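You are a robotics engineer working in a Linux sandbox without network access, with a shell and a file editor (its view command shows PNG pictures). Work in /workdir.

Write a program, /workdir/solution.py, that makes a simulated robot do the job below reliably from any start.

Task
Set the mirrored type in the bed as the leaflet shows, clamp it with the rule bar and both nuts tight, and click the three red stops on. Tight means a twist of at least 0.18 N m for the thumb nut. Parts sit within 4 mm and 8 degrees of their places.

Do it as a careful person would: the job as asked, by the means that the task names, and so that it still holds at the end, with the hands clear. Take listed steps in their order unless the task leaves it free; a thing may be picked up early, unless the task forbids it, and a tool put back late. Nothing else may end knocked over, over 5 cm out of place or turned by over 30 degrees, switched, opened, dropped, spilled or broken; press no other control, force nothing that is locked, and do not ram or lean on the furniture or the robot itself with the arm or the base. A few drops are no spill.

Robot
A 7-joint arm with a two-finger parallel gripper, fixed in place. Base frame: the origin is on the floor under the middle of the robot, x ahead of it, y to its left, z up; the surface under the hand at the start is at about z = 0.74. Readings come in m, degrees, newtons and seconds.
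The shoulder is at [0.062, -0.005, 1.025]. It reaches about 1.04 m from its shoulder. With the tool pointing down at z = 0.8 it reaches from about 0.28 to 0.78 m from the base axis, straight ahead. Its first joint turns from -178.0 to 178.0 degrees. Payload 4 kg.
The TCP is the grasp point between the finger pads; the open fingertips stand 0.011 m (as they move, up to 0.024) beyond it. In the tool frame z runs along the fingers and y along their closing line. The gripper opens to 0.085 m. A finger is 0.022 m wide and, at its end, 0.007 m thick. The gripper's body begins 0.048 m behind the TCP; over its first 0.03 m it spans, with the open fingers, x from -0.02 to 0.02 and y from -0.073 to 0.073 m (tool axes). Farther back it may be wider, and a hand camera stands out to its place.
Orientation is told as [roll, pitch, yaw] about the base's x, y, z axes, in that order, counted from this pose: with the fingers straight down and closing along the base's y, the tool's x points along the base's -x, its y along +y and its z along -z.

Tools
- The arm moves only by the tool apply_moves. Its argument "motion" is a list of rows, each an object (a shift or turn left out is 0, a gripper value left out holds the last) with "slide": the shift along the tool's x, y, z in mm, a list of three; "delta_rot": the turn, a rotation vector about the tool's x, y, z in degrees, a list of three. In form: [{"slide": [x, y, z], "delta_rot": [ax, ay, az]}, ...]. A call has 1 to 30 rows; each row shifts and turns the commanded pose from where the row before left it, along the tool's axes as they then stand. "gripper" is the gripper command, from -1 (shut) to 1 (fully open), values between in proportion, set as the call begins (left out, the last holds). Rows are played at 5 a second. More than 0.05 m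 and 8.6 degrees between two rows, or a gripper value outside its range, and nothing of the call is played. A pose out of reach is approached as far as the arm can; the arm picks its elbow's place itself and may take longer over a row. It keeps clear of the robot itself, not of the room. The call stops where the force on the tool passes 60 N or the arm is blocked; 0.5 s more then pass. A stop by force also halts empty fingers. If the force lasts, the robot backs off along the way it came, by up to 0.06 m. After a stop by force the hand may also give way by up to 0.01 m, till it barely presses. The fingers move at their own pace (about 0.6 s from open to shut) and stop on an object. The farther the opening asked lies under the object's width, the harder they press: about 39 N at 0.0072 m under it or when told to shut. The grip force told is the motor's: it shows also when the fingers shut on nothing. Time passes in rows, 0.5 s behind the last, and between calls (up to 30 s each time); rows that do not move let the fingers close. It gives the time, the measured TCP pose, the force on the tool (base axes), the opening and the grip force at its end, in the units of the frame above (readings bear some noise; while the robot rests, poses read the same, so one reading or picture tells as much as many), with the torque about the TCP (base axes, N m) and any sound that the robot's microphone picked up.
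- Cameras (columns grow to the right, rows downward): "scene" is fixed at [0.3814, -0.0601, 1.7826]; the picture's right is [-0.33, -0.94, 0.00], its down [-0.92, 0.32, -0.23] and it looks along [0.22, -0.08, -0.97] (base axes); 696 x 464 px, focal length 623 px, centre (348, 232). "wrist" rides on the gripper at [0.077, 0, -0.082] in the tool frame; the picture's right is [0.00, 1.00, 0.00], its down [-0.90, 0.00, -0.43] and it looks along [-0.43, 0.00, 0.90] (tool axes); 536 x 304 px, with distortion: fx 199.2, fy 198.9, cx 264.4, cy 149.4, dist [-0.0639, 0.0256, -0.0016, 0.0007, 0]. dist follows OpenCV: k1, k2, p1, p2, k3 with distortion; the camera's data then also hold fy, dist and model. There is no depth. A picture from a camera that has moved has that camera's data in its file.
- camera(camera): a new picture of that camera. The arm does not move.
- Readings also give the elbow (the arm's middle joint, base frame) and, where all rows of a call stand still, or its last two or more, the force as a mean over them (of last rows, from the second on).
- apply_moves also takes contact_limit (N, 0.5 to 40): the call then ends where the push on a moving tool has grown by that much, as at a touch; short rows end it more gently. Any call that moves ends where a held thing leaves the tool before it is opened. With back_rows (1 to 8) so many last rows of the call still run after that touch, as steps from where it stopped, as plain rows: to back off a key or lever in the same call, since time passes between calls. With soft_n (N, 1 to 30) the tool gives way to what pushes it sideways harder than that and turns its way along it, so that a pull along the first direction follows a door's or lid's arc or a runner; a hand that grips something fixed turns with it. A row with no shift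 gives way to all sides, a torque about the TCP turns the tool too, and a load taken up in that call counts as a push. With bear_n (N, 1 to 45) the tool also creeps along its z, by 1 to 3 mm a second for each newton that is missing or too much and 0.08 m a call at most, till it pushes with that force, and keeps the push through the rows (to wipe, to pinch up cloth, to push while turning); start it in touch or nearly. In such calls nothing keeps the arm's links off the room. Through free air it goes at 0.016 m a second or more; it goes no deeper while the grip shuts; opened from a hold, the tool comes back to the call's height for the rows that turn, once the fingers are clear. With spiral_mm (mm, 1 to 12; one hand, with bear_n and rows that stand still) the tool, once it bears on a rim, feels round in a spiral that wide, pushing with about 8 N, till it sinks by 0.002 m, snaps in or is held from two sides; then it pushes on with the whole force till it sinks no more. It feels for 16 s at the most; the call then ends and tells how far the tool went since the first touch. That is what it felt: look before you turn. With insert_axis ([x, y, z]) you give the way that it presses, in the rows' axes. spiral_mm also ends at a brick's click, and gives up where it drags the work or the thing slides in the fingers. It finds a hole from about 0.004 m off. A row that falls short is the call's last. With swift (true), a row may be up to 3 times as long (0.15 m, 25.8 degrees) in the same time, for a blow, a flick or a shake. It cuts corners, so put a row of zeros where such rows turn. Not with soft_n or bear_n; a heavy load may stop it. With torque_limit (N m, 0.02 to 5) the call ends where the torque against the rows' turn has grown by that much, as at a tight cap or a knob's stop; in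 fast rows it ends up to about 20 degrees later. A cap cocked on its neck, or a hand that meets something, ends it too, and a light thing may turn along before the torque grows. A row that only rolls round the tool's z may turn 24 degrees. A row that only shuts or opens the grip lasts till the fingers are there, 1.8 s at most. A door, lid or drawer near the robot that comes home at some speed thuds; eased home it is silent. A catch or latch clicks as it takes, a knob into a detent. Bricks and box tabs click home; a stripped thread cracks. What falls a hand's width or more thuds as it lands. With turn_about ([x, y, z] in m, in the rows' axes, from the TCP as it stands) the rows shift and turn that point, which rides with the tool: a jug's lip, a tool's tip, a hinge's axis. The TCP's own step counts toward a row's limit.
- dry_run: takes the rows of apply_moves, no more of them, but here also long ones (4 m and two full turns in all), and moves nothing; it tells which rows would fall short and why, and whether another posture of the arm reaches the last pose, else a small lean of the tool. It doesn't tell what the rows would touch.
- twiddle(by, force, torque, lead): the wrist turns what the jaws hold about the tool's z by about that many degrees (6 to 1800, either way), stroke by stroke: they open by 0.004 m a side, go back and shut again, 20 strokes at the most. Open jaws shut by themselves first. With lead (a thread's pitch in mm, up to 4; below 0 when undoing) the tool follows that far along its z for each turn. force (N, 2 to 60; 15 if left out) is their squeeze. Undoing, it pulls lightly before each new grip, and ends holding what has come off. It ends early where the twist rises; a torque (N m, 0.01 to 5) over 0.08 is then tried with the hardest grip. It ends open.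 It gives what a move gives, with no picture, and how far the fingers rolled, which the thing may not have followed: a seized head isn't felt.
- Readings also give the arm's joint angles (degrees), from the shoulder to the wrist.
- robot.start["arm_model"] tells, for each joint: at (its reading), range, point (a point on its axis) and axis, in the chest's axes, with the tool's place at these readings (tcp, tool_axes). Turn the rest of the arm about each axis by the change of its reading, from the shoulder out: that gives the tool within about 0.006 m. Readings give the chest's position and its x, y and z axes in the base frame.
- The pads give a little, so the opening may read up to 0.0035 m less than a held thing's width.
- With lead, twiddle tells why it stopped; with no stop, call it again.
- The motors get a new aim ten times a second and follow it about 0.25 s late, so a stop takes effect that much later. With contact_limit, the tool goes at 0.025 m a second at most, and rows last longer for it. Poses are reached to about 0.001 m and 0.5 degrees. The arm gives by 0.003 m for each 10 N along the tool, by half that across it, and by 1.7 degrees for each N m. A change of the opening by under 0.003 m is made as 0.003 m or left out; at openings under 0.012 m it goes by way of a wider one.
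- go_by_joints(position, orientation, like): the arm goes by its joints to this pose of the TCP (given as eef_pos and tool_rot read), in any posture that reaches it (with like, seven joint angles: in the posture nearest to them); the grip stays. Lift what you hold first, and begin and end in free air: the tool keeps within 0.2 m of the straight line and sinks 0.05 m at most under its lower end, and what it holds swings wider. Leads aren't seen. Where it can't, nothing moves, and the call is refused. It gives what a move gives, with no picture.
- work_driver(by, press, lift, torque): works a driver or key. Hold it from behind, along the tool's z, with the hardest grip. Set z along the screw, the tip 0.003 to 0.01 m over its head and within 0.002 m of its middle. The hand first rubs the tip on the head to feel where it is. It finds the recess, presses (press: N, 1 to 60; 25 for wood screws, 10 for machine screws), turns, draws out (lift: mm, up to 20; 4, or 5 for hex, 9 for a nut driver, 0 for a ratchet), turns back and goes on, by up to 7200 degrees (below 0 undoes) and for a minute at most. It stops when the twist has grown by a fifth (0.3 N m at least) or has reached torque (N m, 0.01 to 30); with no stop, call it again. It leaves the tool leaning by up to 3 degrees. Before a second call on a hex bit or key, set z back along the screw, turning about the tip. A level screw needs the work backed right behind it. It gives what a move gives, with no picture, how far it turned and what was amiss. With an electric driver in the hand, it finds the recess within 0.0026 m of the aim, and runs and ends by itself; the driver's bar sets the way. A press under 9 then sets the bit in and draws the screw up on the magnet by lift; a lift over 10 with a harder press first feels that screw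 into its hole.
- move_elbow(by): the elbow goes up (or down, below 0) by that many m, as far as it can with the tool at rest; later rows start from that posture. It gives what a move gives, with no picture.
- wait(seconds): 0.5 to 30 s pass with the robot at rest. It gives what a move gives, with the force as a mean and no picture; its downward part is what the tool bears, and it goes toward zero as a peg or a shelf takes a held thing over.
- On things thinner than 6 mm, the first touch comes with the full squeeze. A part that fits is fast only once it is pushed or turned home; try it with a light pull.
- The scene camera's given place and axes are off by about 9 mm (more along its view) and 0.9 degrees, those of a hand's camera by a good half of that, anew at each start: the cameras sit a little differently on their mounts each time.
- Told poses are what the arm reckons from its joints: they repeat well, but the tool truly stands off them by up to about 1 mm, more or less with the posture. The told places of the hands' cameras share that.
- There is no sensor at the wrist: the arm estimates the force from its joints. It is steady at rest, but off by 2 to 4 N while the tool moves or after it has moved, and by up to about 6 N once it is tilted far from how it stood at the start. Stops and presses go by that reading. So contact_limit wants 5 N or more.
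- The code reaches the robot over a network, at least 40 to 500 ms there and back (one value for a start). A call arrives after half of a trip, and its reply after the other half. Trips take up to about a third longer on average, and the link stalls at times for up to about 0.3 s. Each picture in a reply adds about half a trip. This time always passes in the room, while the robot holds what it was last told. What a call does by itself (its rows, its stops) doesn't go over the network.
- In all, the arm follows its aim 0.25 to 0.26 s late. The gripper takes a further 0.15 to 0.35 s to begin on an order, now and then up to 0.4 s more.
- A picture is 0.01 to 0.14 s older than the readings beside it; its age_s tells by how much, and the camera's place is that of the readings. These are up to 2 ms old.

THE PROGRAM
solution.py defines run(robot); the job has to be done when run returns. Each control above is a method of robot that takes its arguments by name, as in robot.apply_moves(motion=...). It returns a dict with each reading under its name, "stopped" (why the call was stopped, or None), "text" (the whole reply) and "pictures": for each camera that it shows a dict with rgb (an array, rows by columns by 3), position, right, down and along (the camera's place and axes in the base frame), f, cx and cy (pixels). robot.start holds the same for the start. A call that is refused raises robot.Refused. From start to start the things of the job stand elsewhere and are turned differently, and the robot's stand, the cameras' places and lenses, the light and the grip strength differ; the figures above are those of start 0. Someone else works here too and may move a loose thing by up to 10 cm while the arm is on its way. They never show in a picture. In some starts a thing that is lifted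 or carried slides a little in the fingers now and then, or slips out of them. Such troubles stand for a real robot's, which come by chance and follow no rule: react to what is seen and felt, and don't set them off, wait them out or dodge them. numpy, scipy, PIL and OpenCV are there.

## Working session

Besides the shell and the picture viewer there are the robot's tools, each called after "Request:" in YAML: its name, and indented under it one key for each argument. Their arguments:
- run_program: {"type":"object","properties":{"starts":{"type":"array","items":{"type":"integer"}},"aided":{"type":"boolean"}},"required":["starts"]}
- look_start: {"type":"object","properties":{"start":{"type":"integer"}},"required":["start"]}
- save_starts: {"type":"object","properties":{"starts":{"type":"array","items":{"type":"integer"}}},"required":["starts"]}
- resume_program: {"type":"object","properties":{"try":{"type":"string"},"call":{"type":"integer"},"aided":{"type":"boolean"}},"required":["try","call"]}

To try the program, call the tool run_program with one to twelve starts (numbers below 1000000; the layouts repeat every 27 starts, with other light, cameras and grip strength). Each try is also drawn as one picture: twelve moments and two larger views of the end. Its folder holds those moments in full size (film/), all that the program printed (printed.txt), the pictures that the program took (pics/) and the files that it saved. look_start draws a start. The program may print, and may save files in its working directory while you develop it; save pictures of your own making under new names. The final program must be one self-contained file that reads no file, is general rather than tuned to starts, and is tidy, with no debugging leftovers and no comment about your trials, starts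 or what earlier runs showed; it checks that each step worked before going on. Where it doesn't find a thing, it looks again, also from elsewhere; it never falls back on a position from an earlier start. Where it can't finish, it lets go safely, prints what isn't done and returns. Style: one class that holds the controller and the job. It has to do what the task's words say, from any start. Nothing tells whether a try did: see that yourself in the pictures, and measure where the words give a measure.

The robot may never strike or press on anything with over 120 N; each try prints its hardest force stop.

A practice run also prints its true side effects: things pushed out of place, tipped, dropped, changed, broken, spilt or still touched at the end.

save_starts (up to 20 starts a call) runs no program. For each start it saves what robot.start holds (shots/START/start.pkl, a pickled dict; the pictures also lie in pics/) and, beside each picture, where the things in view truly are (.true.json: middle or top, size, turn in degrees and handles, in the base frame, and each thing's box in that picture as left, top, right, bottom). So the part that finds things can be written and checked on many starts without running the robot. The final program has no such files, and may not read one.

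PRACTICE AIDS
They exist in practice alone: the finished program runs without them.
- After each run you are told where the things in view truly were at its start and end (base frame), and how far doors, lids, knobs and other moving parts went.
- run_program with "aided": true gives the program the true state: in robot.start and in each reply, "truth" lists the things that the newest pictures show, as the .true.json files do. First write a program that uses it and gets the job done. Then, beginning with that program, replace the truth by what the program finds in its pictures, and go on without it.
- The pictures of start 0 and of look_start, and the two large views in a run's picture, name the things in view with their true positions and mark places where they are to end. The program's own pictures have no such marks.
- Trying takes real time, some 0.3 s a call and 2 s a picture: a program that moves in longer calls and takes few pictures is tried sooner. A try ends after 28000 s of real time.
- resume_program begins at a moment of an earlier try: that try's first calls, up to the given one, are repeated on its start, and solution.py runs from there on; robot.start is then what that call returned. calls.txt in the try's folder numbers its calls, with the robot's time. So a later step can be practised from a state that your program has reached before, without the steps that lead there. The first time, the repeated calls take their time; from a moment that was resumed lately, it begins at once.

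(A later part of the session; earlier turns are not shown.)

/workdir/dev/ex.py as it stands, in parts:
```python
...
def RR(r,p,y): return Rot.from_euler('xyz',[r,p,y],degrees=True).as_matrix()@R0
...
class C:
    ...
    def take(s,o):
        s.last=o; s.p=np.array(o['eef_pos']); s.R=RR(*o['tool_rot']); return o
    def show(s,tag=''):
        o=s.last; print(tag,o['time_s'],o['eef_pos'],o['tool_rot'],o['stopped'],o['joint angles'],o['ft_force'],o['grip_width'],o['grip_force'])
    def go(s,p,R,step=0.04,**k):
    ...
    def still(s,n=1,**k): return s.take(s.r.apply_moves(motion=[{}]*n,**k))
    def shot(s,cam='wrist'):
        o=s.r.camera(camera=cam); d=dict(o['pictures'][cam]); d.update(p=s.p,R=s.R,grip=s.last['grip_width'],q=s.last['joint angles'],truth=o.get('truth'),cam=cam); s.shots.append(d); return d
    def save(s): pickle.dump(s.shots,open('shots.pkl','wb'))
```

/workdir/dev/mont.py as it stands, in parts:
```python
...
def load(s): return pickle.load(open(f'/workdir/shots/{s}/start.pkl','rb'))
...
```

```bash
cd /workdir; head -52 runs/005_start12/printed.txt | cut -c1-230
```

```text
['Refused', 'start']
time_s: 5.9
eef_pos: [0.5001, 0.1, 0.9795]
tool_rot: [0.1, -0.2, -89.7]
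ft_force: [0.8, -1.3, 3.2]
wrist_torque: [0.11, 0.12, 0.14]
grip_width: 0.0853
grip_force: 0.1
joint angles: [11.1, 22.8, -2.3, 90.5, 1.2, 66.8, 76.5]
elbow: [0.22, 0.026, 1.4131]
chest position: [0.0, 0.0, 1.0247]
chest axes: [[1.0, 0.0, 0.0], [0.0, 1.0, 0.0], [0.0, 0.0, 1.0]]
still 6.8 [0.5001, 0.1001, 0.9799] [0.1, -0.2, -89.7] None [11.2, 22.7, -2.3, 90.5, 1.2, 66.8, 76.5] [0.8, -1.4, 3.3] 0.0853 0.1
still 7.7 [0.5001, 0.1001, 0.9799] [0.1, -0.2, -89.7] None [11.2, 22.7, -2.3, 90.5, 1.2, 66.8, 76.5] [0.8, -1.3, 3.2] 0.0853 0.1
go [0.55, 0.4, 0.9] -90 10.7 [0.5517, 0.3991, 0.902] [0.0, 0.0, -90.2] None [37.3, 51.5, -4.3, 52.6, 3.4, 76.0, 49.0] [1.2, -0.1, 1.1] 0.0853 0.0
   still 12.3 [0.5509, 0.4004, 0.9005] [0.0, 0.0, -90.2] None [37.4, 51.6, -4.3, 52.6, 3.5, 75.9, 48.9] [2.1, -0.6, 0.5] 0.0853 0.0
   wait 14.0 [0.551, 0.4002, 0.9006] [0.0, 0.0, -90.2] None [37.4, 51.6, -4.3, 52.6, 3.5, 75.9, 48.9] [2.1, -0.7, 0.5] 0.0853 0.0
go [0.55, -0.3, 0.9] -90 18.3 [0.5489, -0.3003, 0.898] [-0.1, 0.2, -90.1] None [-32.8, 43.0, -2.0, 70.6, 1.3, 66.7, 120.6] [1.0, -0.6, 1.3] 0.0853 0.0
   still 19.2 [0.5489, -0.3001, 0.8989] [-0.1, 0.2, -90.1] None [-32.8, 42.9, -2.0, 70.5, 1.3, 66.8, 120.6] [0.4, -1.5, -0.5] 0.0853 0.1
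   wait 20.9 [0.549, -0.3001, 0.899] [-0.1, 0.2, -90.1] None [-32.8, 42.9, -2.0, 70.5, 1.3, 66.8, 120.6] [0.3, -1.5, -0.5] 0.0853 0.1
go [0.55, 0.1, 0.85] -170 23.7 [0.5501, 0.1, 0.8499] [0.1, -0.1, -170.3] None [22.1, 38.1, 17.1, 92.0, -13.2, 51.9, 9.4] [1.5, -0.8, 0.4] 0.0853 0.0
   still 24.6 [0.5498, 0.1, 0.85] [-0.1, 0.0, -170.1] None [21.9, 38.0, 16.9, 92.1, -13.3, 51.8, 9.8] [0.8, -2.1, 0.2] 0.0853 0.0
   wait 26.3 [0.5498, 0.1, 0.8499] [-0.1, 0.0, -170.1] None [21.9, 38.0, 16.9, 92.1, -13.3, 51.8, 9.8] [0.8, -2.1, 0.1] 0.0853 0.1
go [0.55, 0.1, 0.85] 100 29.5 [0.5497, 0.1001, 0.8497] [-0.2, 0.1, 100.3] None [36.2, 42.2, 40.8, 93.0, -31.6, 56.7, -64.7] [-0.1, -0.6, 0.9] 0.0853 0.1
   still 30.3 [0.55, 0.1002, 0.8498] [-0.2, 0.1, 100.3] None [36.2, 42.2, 40.8, 92.9, -31.5, 56.7, -64.7] [-0.4, 0.3, -0.1] 0.0853 0.0
   wait 32.0 [0.55, 0.1002, 0.8498] [-0.2, 0.1, 100.3] None [36.2, 42.2, 40.8, 92.9, -31.5, 56.7, -64.7] [-0.4, 0.3, -0.2] 0.0853 0.0
go [0.55, 0.1, 0.85] 30 34.5 [0.5505, 0.0999, 0.8496] [0.2, 0.3, 29.9] None [44.0, 48.7, 57.7, 92.6, -44.6, 64.8, -124.8] [0.1, 0.4, 0.7] 0.0853 0.0
   still 35.3 [0.5504, 0.0995, 0.8496] [0.1, 0.2, 29.9] None [44.1, 48.6, 57.7, 92.8, -44.5, 64.6, -124.8] [1.0, 0.9, 1.1] 0.0853 0.0
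   wait 37.0 [0.5504, 0.0995, 0.8496] [0.1, 0.2, 29.9] None [44.1, 48.6, 57.7, 92.8, -44.5, 64.6, -124.7] [1.0, 0.8, 1.1] 0.0853 0.0
go [0.55, 0.1, 0.85] 0 38.5 [0.5493, 0.1006, 0.8493] [-0.1, 0.2, -0.1] None [47.0, 52.0, 64.8, 93.0, -49.9, 68.6, -150.9] [1.7, -0.1, 1.9] 0.0853 0.0
   still 39.4 [0.5496, 0.1005, 0.8497] [0.0, 0.2, 0.0] None [47.0, 51.9, 64.7, 93.0, -49.8, 68.6, -150.8] [1.7, -0.1, 1.9] 0.0853 0.0
   wait 41.0 [0.5496, 0.1005, 0.8496] [0.0, 0.2, 0.0] None [47.0, 51.9, 64.7, 93.0, -49.8, 68.6, -150.8] [1.6, 0.0, 1.9] 0.0853 0.1
go [0.55, 0.1, 0.85] -30 42.5 [0.5503, 0.1001, 0.8504] [0.2, -0.3, -30.1] None [50.3, 57.7, 75.0, 93.6, -57.8, 75.1, -175.3] [0.6, -0.2, 0.4] 0.0853 0.2
   still 43.4 [0.5502, 0.1, 0.8505] [0.2, -0.3, -29.9] None [50.2, 57.6, 74.9, 93.6, -57.7, 75.0, -175.1] [0.2, -0.3, 0.7] 0.0853 0.1
   wait 45.1 [0.5502, 0.1, 0.8504] [0.2, -0.3, -29.9] None [50.2, 57.6, 74.9, 93.6, -57.7, 75.0, -175.1] [0.2, -0.4, 0.7] 0.0853 0.0
go [0.55, 0.1, 0.85] 100 49.1 [0.55, 0.1003, 0.8503] [-0.1, 0.3, 99.9] None [39.6, 44.2, 47.3, 92.9, -36.3, 59.2, -61.3] [1.4, 0.6, -1.1] 0.0853 0.1
   still 50.0 [0.5499, 0.1002, 0.8502] [0.0, 0.3, 99.7] None [39.7, 44.3, 47.4, 92.9, -36.4, 59.2, -61.4] [1.4, 0.6, -1.1] 0.0853 0.1
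   wait 51.7 [0.5499, 0.1002, 0.8502] [0.0, 0.3, 99.7] None [39.7, 44.3, 47.4, 92.9, -36.4, 59.3, -61.4] [1.5, 0.5, -1.1] 0.0853 0.1
go [0.75, 0.1, 0.85] 180 54.6 [0.7499, 0.1, 0.8504] [-0.2, -0.2, -179.9] None [14.1, 67.0, 27.3, 30.3, -25.2, 85.9, -0.7] [0.4, -0.5, 1.3] 0.0853 0.0
   still 55.5 [0.7502, 0.1005, 0.8504] [-0.2, -0.1, 179.9] None [14.2, 67.0, 27.3, 30.5, -25.2, 85.7, -0.8] [-0.8, 0.1, 0.9] 0.0853 0.1
   wait 57.1 [0.7502, 0.1005, 0.8504] [-0.2, -0.1, 179.9] None [14.2, 67.0, 27.3, 30.5, -25.2, 85.7, -0.8] [-0.8, 0.0, 0.9] 0.0853 0.1
go [0.4, 0.1, 0.85] 180 59.8 [0.3995, 0.0983, 0.8496] [-0.3, 0.1, 180.0] None [38.8, 24.8, 30.5, 121.2, -20.4, 38.7, 5.5] [2.2, -1.3, 2.2] 0.0853 0.0
   still 60.6 [0.3999, 0.0983, 0.8496] [-0.2, -0.1, 180.0] None [38.8, 25.0, 30.6, 120.9, -20.3, 39.1, 5.4] [2.3, -1.0, 1.8] 0.0853 0.2
   wait 62.3 [0.3998, 0.0983, 0.8496] [-0.2, -0.1, 180.0] None [38.8, 25.0, 30.6, 120.9, -20.3, 39.1, 5.4] [2.3, -1.0, 1.8] 0.0853 0.0
again 63.2 [0.4, 0.0999, 0.8494] [0.2, 0.1, -179.5] None [39.6, 25.0, 30.7, 120.9, -19.8, 38.8, 4.8] [0.0, -0.6, 0.2] 0.0853 0.1
again 64.1 [0.4001, 0.1002, 0.8507] [0.2, 0.1, 180.0] None [39.8, 24.9, 30.9, 120.8, -19.7, 39.0, 4.3] [2.0, 0.2, -1.4] 0.0853 0.0
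again 64.9 [0.4001, 0.1, 0.8496] [-0.2, -0.1, 179.5] None [39.1, 25.1, 30.6, 120.8, -20.4, 39.2, 4.6] [1.4, 0.4, 1.0] 0.0853 0.2
slide 0.2 65.8 [0.4, 0.1002, 0.8498] [-0.2, -0.1, 179.5] None [39.1, 25.0, 30.6, 120.8, -20.4, 39.2, 4.6] [1.5, 0.4, 0.9] 0.0853 0.1
slide 0.2 66.7 [0.4, 0.1002, 0.8498] [-0.2, -0.1, 179.5] None [39.1, 25.0, 30.6, 120.8, -20.4, 39.2, 4.6] [1.4, 0.4, 0.9] 0.0853 0.1
slide 0.5 67.5 [0.4012, 0.0999, 0.8496] [-0.2, -0.1, 179.5] None [38.9, 25.2, 30.6, 120.5, -20.4, 39.3, 4.7] [0.7, 0.3, 1.1] 0.0853 0.1
slide 0.5 68.4 [0.4012, 0.1, 0.8496] [-0.2, -0.1, 179.5] None [39.0, 25.2, 30.6, 120.6, -20.4, 39.3, 4.7] [0.7, 0.3, 1.1] 0.0853 0.1
slide -0.5 69.3 [0.4012, 0.1, 0.8497] [-0.2, -0.1, 179.5] None [39.0, 25.2, 30.6, 120.6, -20.4, 39.3, 4.7] [0.6, 0.3, 1.1] 0.0853 0.1
```

```bash
cd /workdir
cat > solution.py <<'E'
import sys; sys.path.insert(0,'/workdir/dev')
from ex import *
M=np.array([0.077,0,-0.082])
def run(robot):
    c=C(robot)
    T={t['name']:np.array(t['centre']) for t in robot.start['truth']['scene']['things']} if isinstance(robot.start['truth'],dict) and 'scene' in robot.start['truth'] else None
    print(str(robot.start['truth'])[:300])
    if T is None:
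        tr=robot.start['truth']; tr=tr['things'] if isinstance(tr,dict) else tr
        T={t['name']:np.array(t['centre']) for t in tr}
    def reset(p,yaw):
        az=np.degrees(np.arctan2(p[1],p[0]-0.06)); q7=(yaw-az+180+180)%360-180
        c.take(robot.go_by_joints(position=list(p),orientation=[0,0,yaw],like=[az,35,0,85,0,60,float(np.clip(q7,-170,170))]))
    def view(P,yaw,pitch,h,off):
        R=Rot.from_euler('z',yaw,degrees=True).as_matrix()@RR(0,pitch,0)
        a=np.radians(off); d=np.array([np.cos(np.radians(yaw))*np.tan(a),np.sin(np.radians(yaw))*np.tan(a),-1])
        cam=P-d*h
        c.go(cam-R@M,R); c.still(); c.show(); c.shot()
    B=T['type bed'].copy(); B[2]=0.76
    reset([0.55,0.12,0.95],45); c.shot('scene')
    for yaw in (45,90,135,180,225,270,315):
        view(B,yaw,0,0.16,25)
        view(B,yaw,-25,0.11,45)
        view(B,yaw,20,0.17,5)
    c.go(c.p+[0,0,.1],c.R)
    for yaw in (60,150,240,330):
        reset([0.58,0.35,0.92],yaw)
        for P in ([0.634,0.339,0.765],[0.50,0.375,0.765],[0.58,0.46,0.76],[0.67,0.39,0.765]):
            view(np.array(P),yaw,-15,0.105,30)
        c.go(c.p+[0,0,.1],c.R)
    for yaw in (45,135,225,315):
        reset([0.58,-0.05,0.92],yaw)
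        for P in ([0.604,-0.04,0.765],[0.53,-0.08,0.755]):
            view(np.array(P),yaw,-15,0.10,30)
        c.go(c.p+[0,0,.1],c.R)
    for yaw in (60,90,270,300):
        reset([0.68,0.12,0.92],yaw)
        for P in ([0.72,0.07,0.765],[0.70,0.18,0.765]):
            view(np.array(P),yaw,-10,0.115,25)
        c.go(c.p+[0,0,.1],c.R)
    reset([0.40,0.35,0.9],-60)
    for g in (1,0.5,0.2,0,-0.2,-0.4,-0.6,-0.8,-1):
        c.still(2,gripper=g); c.show(); c.shot()
    c.save()
E
```

```text
(no output)
```

Request:
run_program:
  starts: [12]
  aided: true

```text
start 12: the program ran to its end; ended at 293 s after 205 calls; force stops 0; side effects: none; picture: runs/006_start12/film.png
truly, at the start (base frame, m): type bed middle [0.553, 0.125, 0.764], turned -90.0 degrees; letter n block middle [0.516, 0.365, 0.761], turned -20.0 degrees; letter i block middle [0.716, 0.475, 0.752], turned 167.0 degrees; letter g block middle [0.604, -0.04, 0.761], turned 161.0 degrees; letter h block middle [0.547, 0.47, 0.752], turned 84.0 degrees; letter t block middle [0.617, 0.47, 0.752], turned 94.0 degrees; star block middle [0.767, 0.103, 0.752], turned 75.0 degrees; letter o block middle [0.634, 0.339, 0.761], turned -52.0 degrees; letter w block middle [0.699, 0.359, 0.761], turned -16.0 degrees; letter l block middle [0.641, 0.409, 0.761], turned 170.0 degrees; moon block middle [0.459, 0.386, 0.761], turned -156.0 degrees; brass rule bar middle [0.701, 0.125, 0.766], turned -90.0 degrees; thumb nut middle [0.542, -0.025, 0.754], turned -68.0 degrees; thumb nut middle [0.452, -0.029, 0.752], turned -82.0 degrees; lay stop middle [0.664, -0.057, 0.756], turned 83.0 degrees; lay stop middle [0.534, -0.13, 0.756], turned 176.0 degrees
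truly, at the end (base frame, m): type bed middle [0.553, 0.125, 0.764], turned -90.0 degrees; letter n block middle [0.516, 0.365, 0.761], turned -20.0 degrees; letter i block middle [0.716, 0.475, 0.752], turned 167.0 degrees; letter h block middle [0.547, 0.47, 0.752], turned 84.0 degrees; letter t block middle [0.617, 0.47, 0.752], turned 94.0 degrees; star block middle [0.767, 0.103, 0.752], turned 75.0 degrees; letter o block middle [0.571, 0.378, 0.761], turned -55.0 degrees; letter w block middle [0.699, 0.359, 0.761], turned -16.0 degrees; letter l block middle [0.641, 0.409, 0.761], turned 170.0 degrees; moon block middle [0.459, 0.386, 0.761], turned -156.0 degrees; brass rule bar middle [0.701, 0.125, 0.766], turned -90.0 degrees; thumb nut middle [0.542, -0.025, 0.754], turned -68.0 degrees; thumb nut middle [0.453, -0.03, 0.752], turned -78.0 degrees; lay stop middle [0.533, -0.133, 0.756], turned -104.0 degrees; grey work board middle [0.593, 0.125, 0.748], turned -90.0 degrees
 [0.5036, -0.1071, 0.7953] [0.0, -14.9, -134.6] None [-2.3, 43.8, 5.7, 94.3, 9.9, 51.7, 45.4] [0.4, -0.2, 1.1] 0.0853 0.1
 215.5 [0.6304, -0.0664, 0.8062] [0.2, -15.1, -45.0] None [2.0, 43.8, 5.3, 91.5, 11.7, 34.2, 127.5] [-0.2, -1.4, 1.3] 0.0853 0.1
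 217.9 [0.557, -0.1073, 0.7958] [-0.2, -15.1, -44.8] None [-1.7, 38.8, 7.3, 106.5, 12.1, 23.6, 131.5] [0.9, 1.4, -0.1] 0.0853 0.1
 235.5 [0.7379, 0.1018, 0.8125] [-0.1, -9.8, 59.5] None [13.9, 60.5, 23.6, 53.6, -31.7, 65.7, -110.5] [0.7, -1.5, 1.0] 0.0853 0.0
 237.9 [0.7181, 0.2115, 0.8125] [0.1, -10.0, 60.0] None [23.7, 60.5, 23.9, 53.8, -31.4, 64.4, -119.6] [0.7, -2.7, 1.1] 0.0853 0.1
 244.2 [0.7197, 0.106, 0.8127] [0.1, -9.8, 90.1] None [10.5, 61.3, 16.7, 50.1, -25.9, 71.3, -83.5] [0.5, -1.3, 1.4] 0.0853 0.1
 246.8 [0.7003, 0.2161, 0.813] [-0.1, -10.3, 90.0] None [20.1, 60.9, 16.6, 51.1, -26.4, 68.9, -92.6] [2.3, -0.5, 1.4] 0.0853 0.0
 262.4 [0.7202, 0.0331, 0.8133] [-0.1, -10.1, -89.8] None [14.6, 62.2, 20.4, 48.7, -8.3, 71.8, 88.3] [1.0, 0.2, 0.8] 0.0853 0.1
 264.8 [0.6996, 0.1437, 0.8119] [-0.1, -10.1, -89.8] None [23.7, 62.9, 19.5, 47.3, -7.8, 74.1, 78.4] [0.4, -0.7, 1.7] 0.0853 0.1
 271.4 [0.7379, 0.0392, 0.8123] [-0.3, -9.9, -60.0] None [12.3, 60.5, 13.2, 51.5, -2.6, 64.9, 114.9] [0.9, -0.3, 1.0] 0.0853 0.1
 273.9 [0.7181, 0.1483, 0.8126] [0.0, -10.1, -60.1] None [22.5, 60.9, 14.6, 50.8, -3.2, 66.6, 105.6] [-0.7, -0.5, 0.2] 0.0853 0.0
 279.5 [0.4001, 0.3501, 0.9] [0.0, 0.2, -59.8] None [44.2, 32.3, -2.2, 90.7, 1.2, 57.0, 73.6] [1.1, 1.2, 2.1] 0.0853 0.1
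 281.2 [0.4001, 0.3501, 0.9] [0.0, 0.2, -59.8] None [44.2, 32.3, -2.2, 90.7, 1.2, 57.0, 73.6] [1.2, 1.2, 2.0] 0.0641 0.1
 283.1 [0.4001, 0.3501, 0.9] [0.0, 0.2, -59.8] None [44.2, 32.3, -2.2, 90.7, 1.2, 57.0, 73.6] [1.1, 1.1, 2.1] 0.0511 0.1
 284.7 [0.4001, 0.3501, 0.9] [0.0, 0.2, -59.8] None [44.2, 32.3, -2.2, 90.7, 1.2, 57.0, 73.6] [1.2, 1.2, 2.0] 0.0421 0.0
 286.5 [0.4001, 0.3501, 0.9] [0.0, 0.2, -59.8] None [44.2, 32.3, -2.2, 90.7, 1.2, 57.0, 73.6] [1.1, 1.1, 2.0] 0.0338 0.0
 288.1 [0.4001, 0.3501, 0.9] [0.0, 0.2, -59.8] None [44.2, 32.3, -2.2, 90.7, 1.2, 57.0, 73.6] [1.0, 1.2, 2.1] 0.0252 0.1
 289.8 [0.4002, 0.3501, 0.9] [0.0, 0.2, -59.8] None [44.2, 32.3, -2.2, 90.7, 1.2, 57.0, 73.6] [1.0, 1.2, 2.1] 0.0173 0.1
 291.5 [0.4002, 0.3501, 0.9] [0.0, 0.2, -59.8] None [44.1, 32.3, -2.2, 90.7, 1.2, 57.0, 73.6] [1.0, 1.2, 2.1] 0.0083 0.0
 293.2 [0.4002, 0.3501, 0.9] [0.0, 0.2, -59.8] None [44.1, 32.3, -2.2, 90.7, 1.2, 57.0, 73.6] [1.0, 1.2, 2.1] 0.0 19.7
```

```bash
cd /workdir; head -c 600 runs/006_start12/printed.txt; cat > dev/sheet.py <<'E'
import sys,cv2,numpy as np,pickle
def sheet(ims,out,cols,sc=1,labels=None):
    L=[]
    for k,im in enumerate(ims):
        im=np.ascontiguousarray(im[:,:,::-1]) if im.ndim==3 else cv2.cvtColor(im,cv2.COLOR_GRAY2BGR)
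        if sc!=1: im=cv2.resize(im,None,fx=sc,fy=sc,interpolation=cv2.INTER_CUBIC if sc>1 else cv2.INTER_AREA)
        cv2.putText(im,str(labels[k] if labels is not None else k),(3,14),0,0.5,(0,0,255),1); L.append(im)
    H=max(i.shape[0] for i in L);W=max(i.shape[1] for i in L)
    M=np.zeros((H*-(-len(L)//cols),W*cols,3),np.uint8)
    for k,i in enumerate(L): M[k//cols*H:k//cols*H+i.shape[0],k%cols*W:k%cols*W+i.shape[1]]=i
    cv2.imwrite(out,M)
if __name__=='__main__':
    S=pickle.load(open(sys.argv[1],'rb')); idx=eval(sys.argv[4]); idx=list(idx)
    sheet([S[i]['rgb'] for i in idx],'/workdir/dev/a.png',int(sys.argv[2]),float(sys.argv[3]),idx)
E
python3 dev/sheet.py runs/006_start12/shots.pkl 3 1 "range(22,46)"
```

```text
[{'name': 'type bed', 'centre': [0.553, 0.125, 0.764], 'size': [0.23, 0.17, 0.03], 'yaw': -90.0, 'tilt': 0, 'foot_top_z': [0.749, 0.779]}, {'name': 'letter n block', 'centre': [0.516, 0.365, 0.761], 'size': [0.026, 0.042, 0.023], 'yaw': -20.0, 'tilt': 0, 'foot_top_z': [0.749, 0.772]}, {'name': 'lett
 17.4 [0.5551, 0.1264, 0.8382] [-0.2, -0.1, 44.9] None [15.5, 39.6, 2.0, 90.2, -1.4, 50.0, -148.2] [0.0, -0.6, 0.6] 0.0853 0.0
 20.1 [0.5491, 0.1211, 0.828] [-0.1, -25.0, 44.9] None [-11.1, 35.7, -21.4, 114.3, -16.2, 13.0, -124.3] [-0.4, -0.7, -0.2] 0.0853 0.0
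 23.1 [0.5736, 0.1457, 0.8269] [0.2, 1
```

View /workdir/dev/a.png

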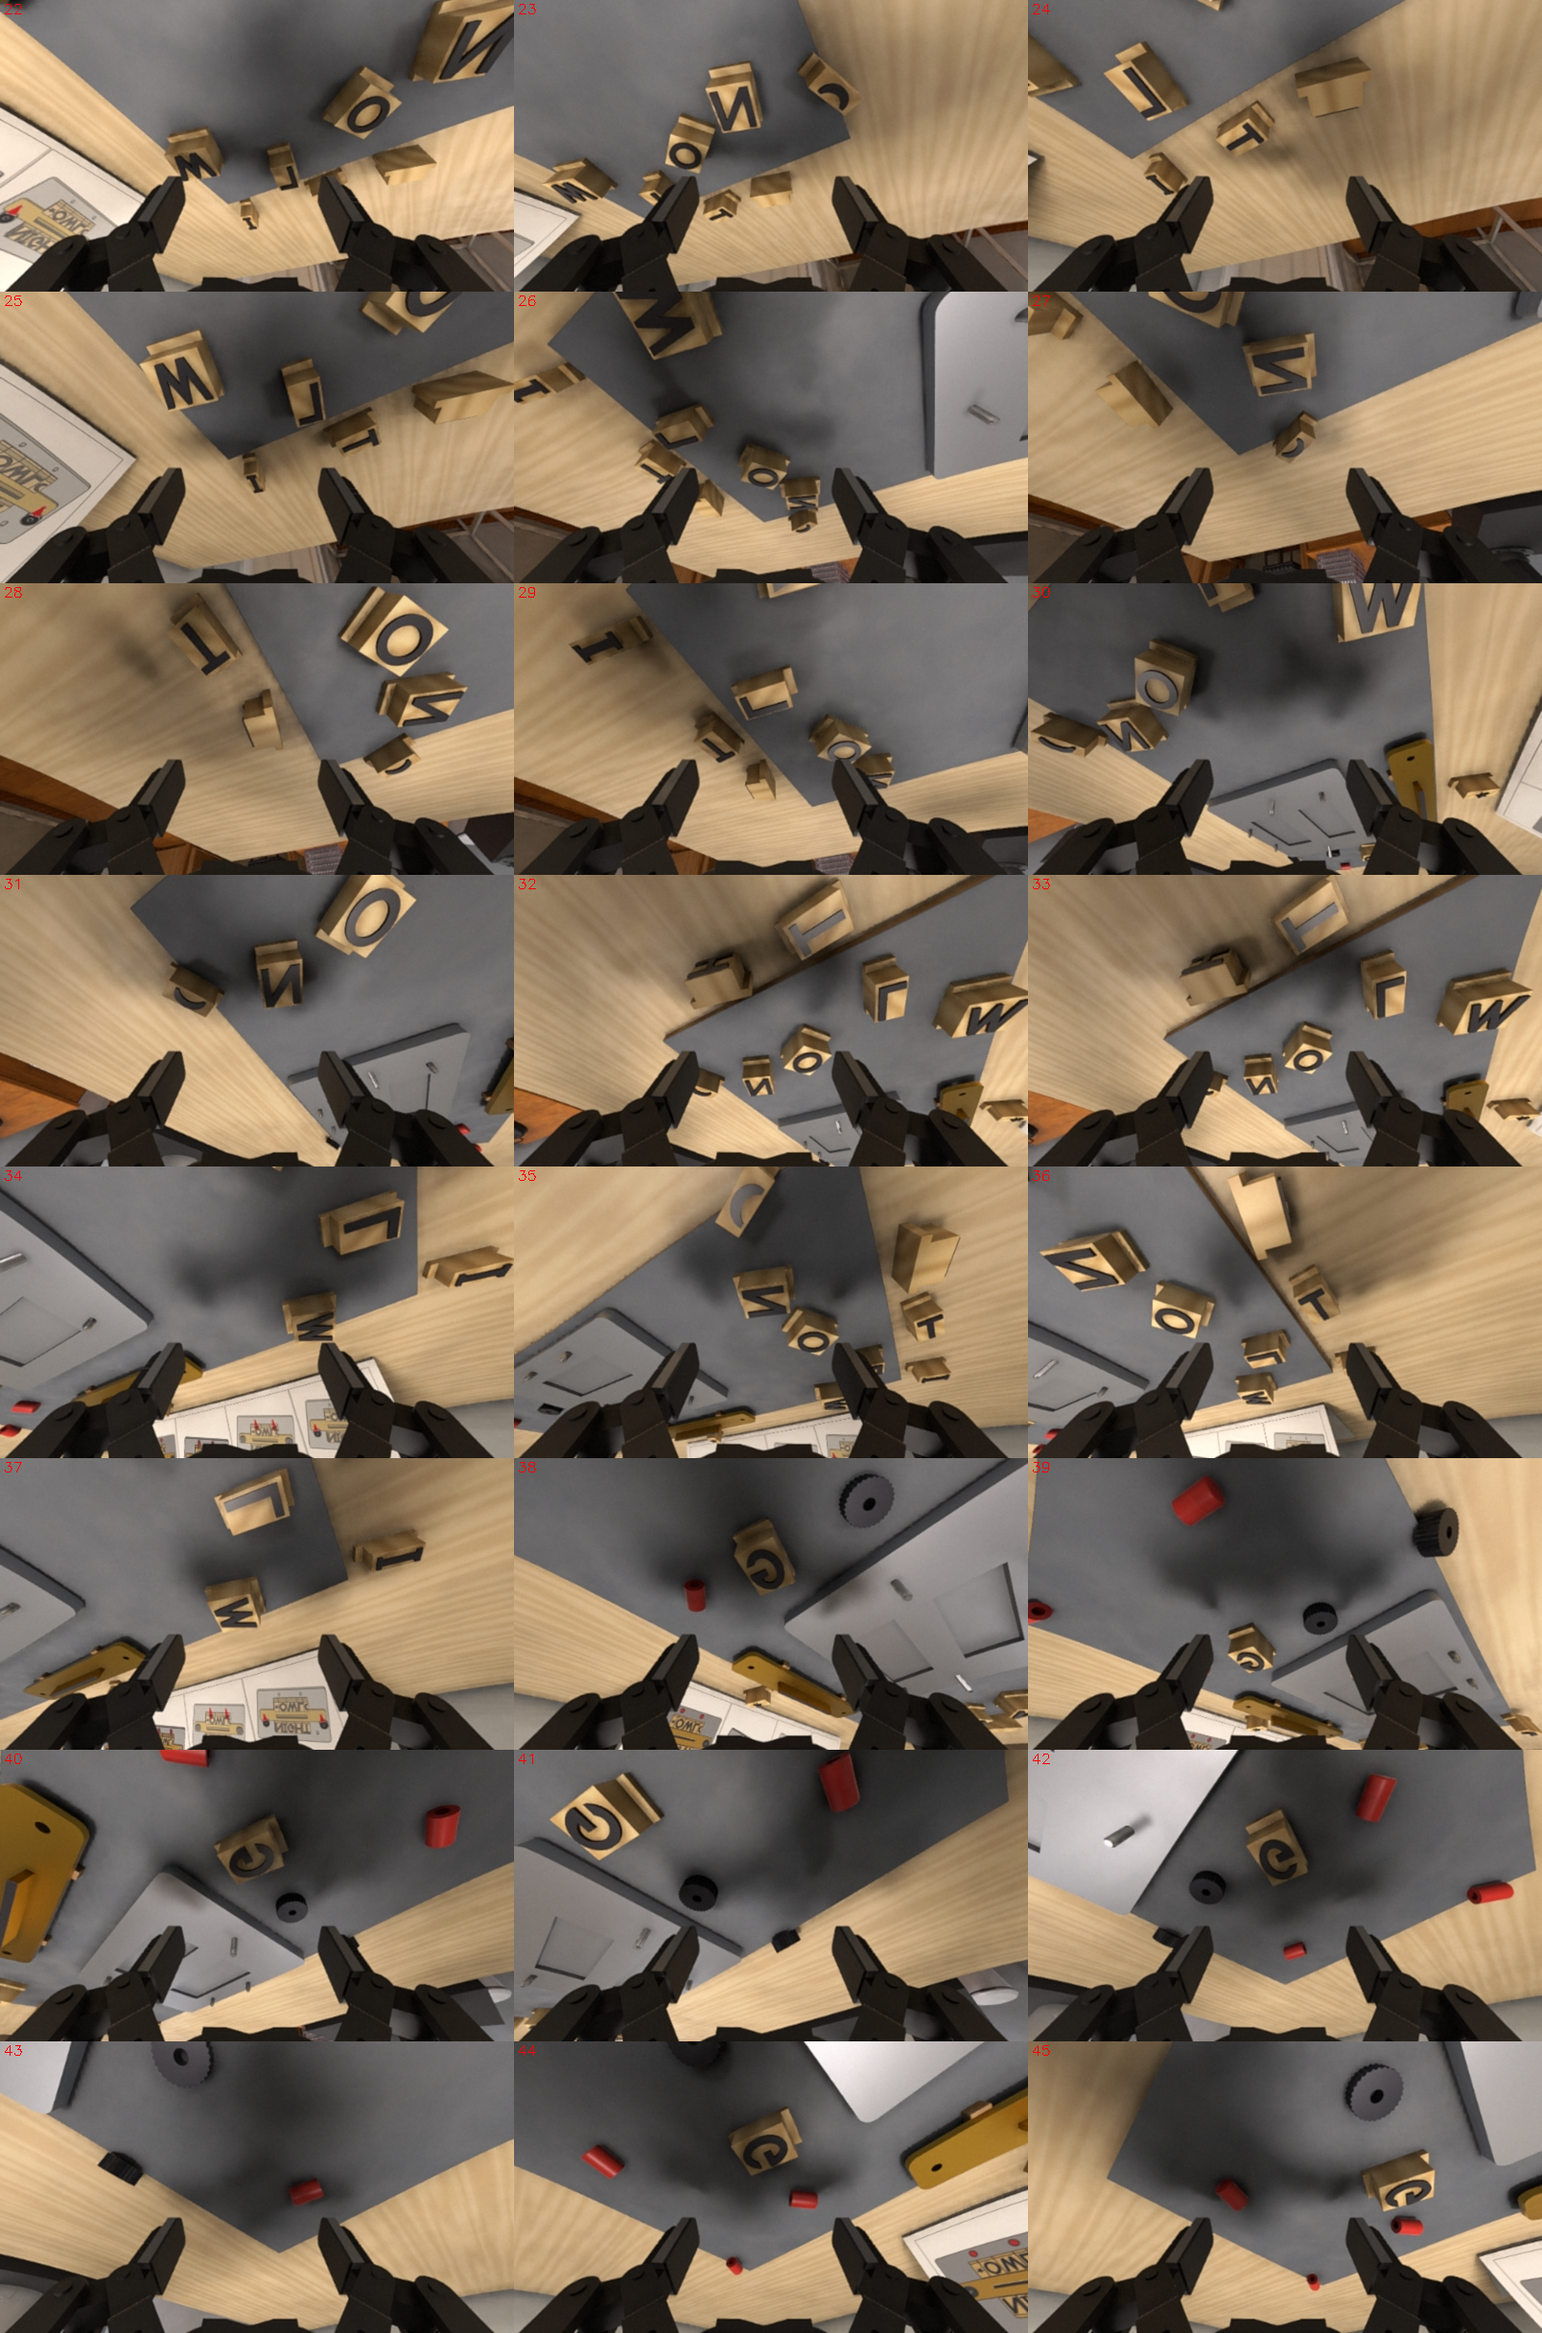

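```bash
cd /workdir
cat > dev/ba.py <<'E'
import pickle,numpy as np,cv2,sys
from scipy.spatial.transform import Rotation as Rot
from scipy.optimize import least_squares
S=pickle.load(open(sys.argv[1],'rb'))
idx=[i for i,s in enumerate(S) if s['cam']=='wrist' and s['grip']>0.08]
def K(s): return np.array([[s['f'],0,s['cx']],[0,s['fy'],s['cy']],[0,0,1]])
def Rc(s):
    u,_,vt=np.linalg.svd(np.array([s['right'],s['down'],s['along']]).T); return u@vt
for i in idx[:3]: print(S[i]['R'].T@(np.array(S[i]['position'])-S[i]['p']), (S[i]['R'].T@Rc(S[i])).round(4).tolist())
mx=np.max([S[i]['rgb'].max(2) for i in idx],0)
cv2.imwrite('dev/b.png',cv2.resize(np.hstack([np.percentile([S[i]['rgb'] for i in idx],80,axis=0).astype(np.uint8)[:,:,::-1]]),None,fx=2,fy=2))
E
python3 dev/ba.py runs/006_start12/shots.pkl; python3 dev/sheet.py runs/006_start12/shots.pkl 3 1 "[1,2,3,7,8,9,10,11,12,46,47,50,54,56,58,59,60,62]"
```

```text
[ 0.0774248  -0.00105918 -0.08233206] [[0.001, -0.9024, -0.4309], [1.0, 0.0009, 0.0006], [-0.0001, -0.4309, 0.9024]]
[ 0.07715926 -0.00124569 -0.08231978] [[0.0005, -0.9024, -0.4309], [1.0, -0.0003, 0.0017], [-0.0016, -0.4309, 0.9024]]
[ 0.07750958 -0.00118277 -0.08189021] [[0.0013, -0.9024, -0.431], [1.0, 0.001, 0.0008], [-0.0003, -0.431, 0.9024]]
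```

View /workdir/dev/a.png

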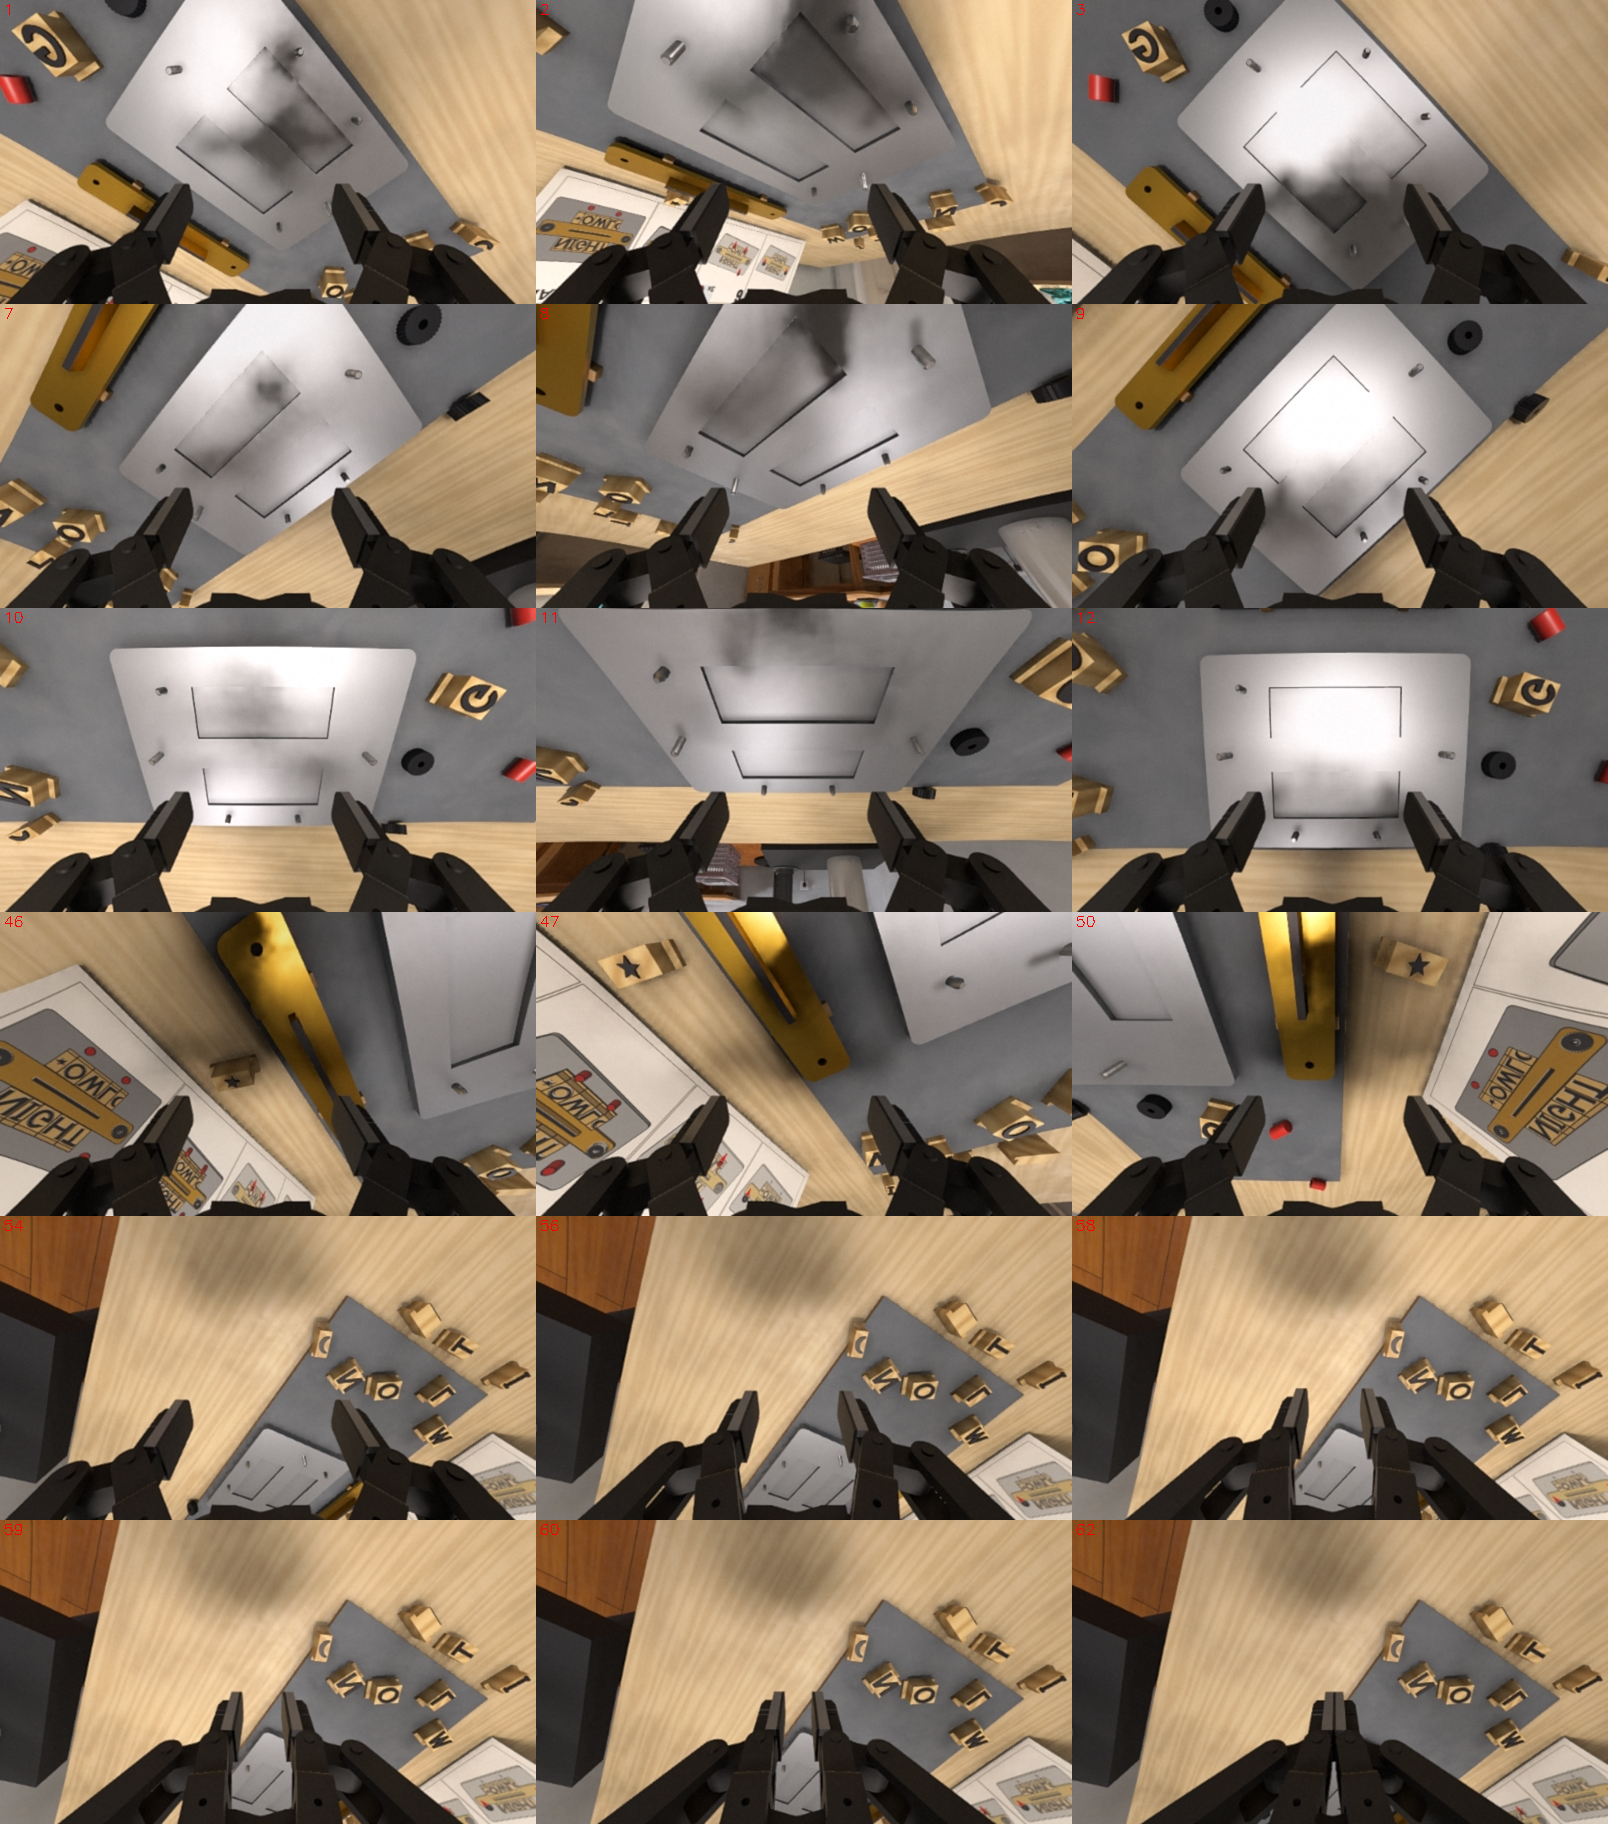

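```bash
cd /workdir; cat > dev/mount.py <<'E'
import pickle,numpy as np,cv2,sys
sys.path.insert(0,'dev')
from ex import *
from sheet import sheet
ims=[]
for s in range(16):
    d=pickle.load(open(f'shots/{s}/start.pkl','rb')); w=d['pictures']['wrist']
    R=RR(*d['tool_rot']); Rc=np.array([w['right'],w['down'],w['along']]).T
    N=np.array([[0,-.9026,-.4305],[1,0,0],[0,-.4305,.9026]])
    print(s,(R.T@(w['position']-np.array(d['eef_pos']))*1000).round(1),np.degrees(Rot.from_matrix(N.T@R.T@Rc).as_rotvec()).round(2))
    ims.append(w['rgb'][160:304,130:410])
sheet(ims,'dev/a.png',4,1.3)
E
python3 dev/mount.py
```

```text
0 [ 76.2   0.9 -82.1] [ 0.09  0.02 -0.09]
1 [ 77.    0.7 -82.2] [ 0.04 -0.03 -0.04]
2 [ 76.5  -0.9 -82.1] [ 0.03  0.04 -0.08]
3 [ 76.5  -0.6 -82.3] [-0.03  0.01  0.01]
4 [ 75.8  -0.1 -82.1] [-0.01  0.07 -0.02]
5 [ 77.2   1.1 -82.1] [ 0.    0.07 -0.16]
6 [ 76.3  -0.7 -82.1] [-0.03  0.01 -0.08]
7 [ 76.7  -0.4 -82.2] [-0.04 -0.01  0.05]
8 [ 77.1  -0.8 -82.1] [ 0.08 -0.05  0.06]
9 [ 77.7  -0.1 -82. ] [ 0.06 -0.08  0.02]
10 [ 76.9   0.9 -82.3] [-0.09  0.01 -0.12]
11 [ 76.2   0.5 -82. ] [-0.05 -0.    0.06]
12 [ 76.6  -1.1 -82.3] [ 0.03  0.12 -0.03]
13 [ 76.5  -0.5 -82.2] [0.11 0.   0.04]
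14 [ 76.9  -0.7 -82. ] [ 0.04 -0.04  0.02]
15 [ 75.9  -0.4 -82.1] [0.05 0.   0.15]
```

View /workdir/dev/a.png

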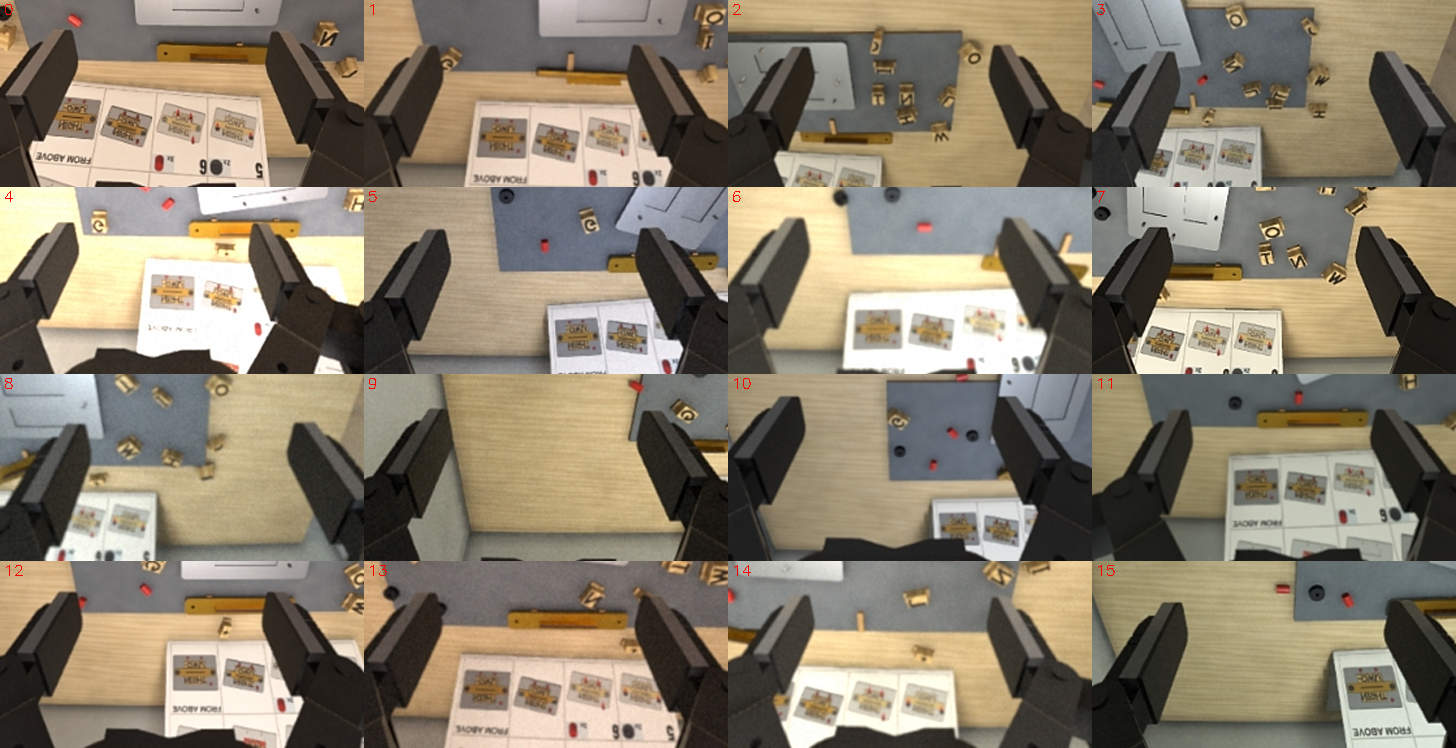

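```bash
cd /workdir; cat > dev/m2.py <<'E'
import pickle,numpy as np,sys
from scipy.spatial.transform import Rotation as Rot
S=pickle.load(open('runs/006_start12/shots.pkl','rb'))
N=np.array([[0,-.9026,-.4305],[1,0,0],[0,-.4305,.9026]])
A=[]
for i,s in enumerate(S):
    if i==0: continue
    Rc=np.array([s['right'],s['down'],s['along']]).T
    Rt=Rc@N.T
    A.append(np.r_[Rt.T@(s['position']-s['p'])*1000,np.degrees(Rot.from_matrix(N.T@s['R'].T@Rc).as_rotvec())])
    if i%4==0 or i>53: print(i,A[-1].round(2),s['grip'])
print(np.mean(A,0),np.std(A,0))
E
python3 dev/m2.py
```

```text
4 [ 7.781e+01 -1.000e-01 -8.220e+01 -5.000e-02  3.000e-02 -8.000e-02] 0.0853
8 [ 7.755e+01  4.800e-01 -8.267e+01 -1.000e-02 -1.000e-02 -7.000e-02] 0.0853
12 [ 7.757e+01  1.050e+00 -8.216e+01  3.000e-02 -6.000e-02 -9.000e-02] 0.0853
16 [ 7.57e+01  3.30e-01 -8.22e+01  7.00e-02  7.00e-02 -8.00e-02] 0.0853
20 [ 7.610e+01 -1.800e-01 -8.147e+01  3.000e-02  7.000e-02 -1.000e-02] 0.0853
24 [ 7.721e+01 -6.200e-01 -8.273e+01 -1.000e-01  1.300e-01 -3.000e-02] 0.0853
28 [ 7.744e+01  6.700e-01 -8.225e+01 -4.000e-02  2.000e-02 -2.000e-02] 0.0853
32 [ 7.612e+01  9.800e-01 -8.189e+01  1.000e-01  1.000e-02 -4.000e-02] 0.0853
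36 [ 7.578e+01 -4.000e-01 -8.197e+01  3.000e-02  9.000e-02 -5.000e-02] 0.0853
40 [ 7.764e+01  4.700e-01 -8.240e+01 -2.000e-02 -3.000e-02 -7.000e-02] 0.0853
44 [ 7.573e+01 -4.000e-02 -8.180e+01  9.000e-02  4.000e-02 -5.000e-02] 0.0853
48 [ 7.785e+01 -1.400e-01 -8.279e+01 -8.000e-02  3.000e-02 -2.000e-02] 0.0853
52 [ 7.579e+01  7.000e-02 -8.170e+01  9.000e-02  6.000e-02 -7.000e-02] 0.0853
54 [ 7.572e+01 -3.000e-02 -8.209e+01  4.000e-02  1.000e-02 -9.000e-02] 0.0853
55 [ 7.572e+01 -3.000e-02 -8.209e+01  4.000e-02  1.000e-02 -8.000e-02] 0.0641
56 [ 7.572e+01 -3.000e-02 -8.209e+01  4.000e-02  1.000e-02 -8.000e-02] 0.0511
57 [ 7.581e+01  2.000e-02 -8.209e+01  4.000e-02  1.000e-02 -9.000e-02] 0.0421
58 [ 7.572e+01 -3.000e-02 -8.209e+01  4.000e-02  1.000e-02 -9.000e-02] 0.0338
59 [ 7.581e+01  3.000e-02 -8.209e+01  4.000e-02  1.000e-02 -9.000e-02] 0.0252
60 [ 7.578e+01 -1.200e-01 -8.209e+01  4.000e-02  1.000e-02 -8.000e-02] 0.0173
61 [ 7.577e+01 -1.100e-01 -8.209e+01  4.000e-02  1.000e-02 -8.000e-02] 0.0083
62 [ 7.577e+01 -1.200e-01 -8.209e+01  4.000e-02  1.000e-02 -8.000e-02] 0.0
[ 7.66587075e+01  9.88004839e-02 -8.21529265e+01  1.82710557e-02
  2.81000166e-02 -5.99144783e-02] [0.78078109 0.63148389 0.28054965 0.05400436 0.04728301 0.03563057]
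```

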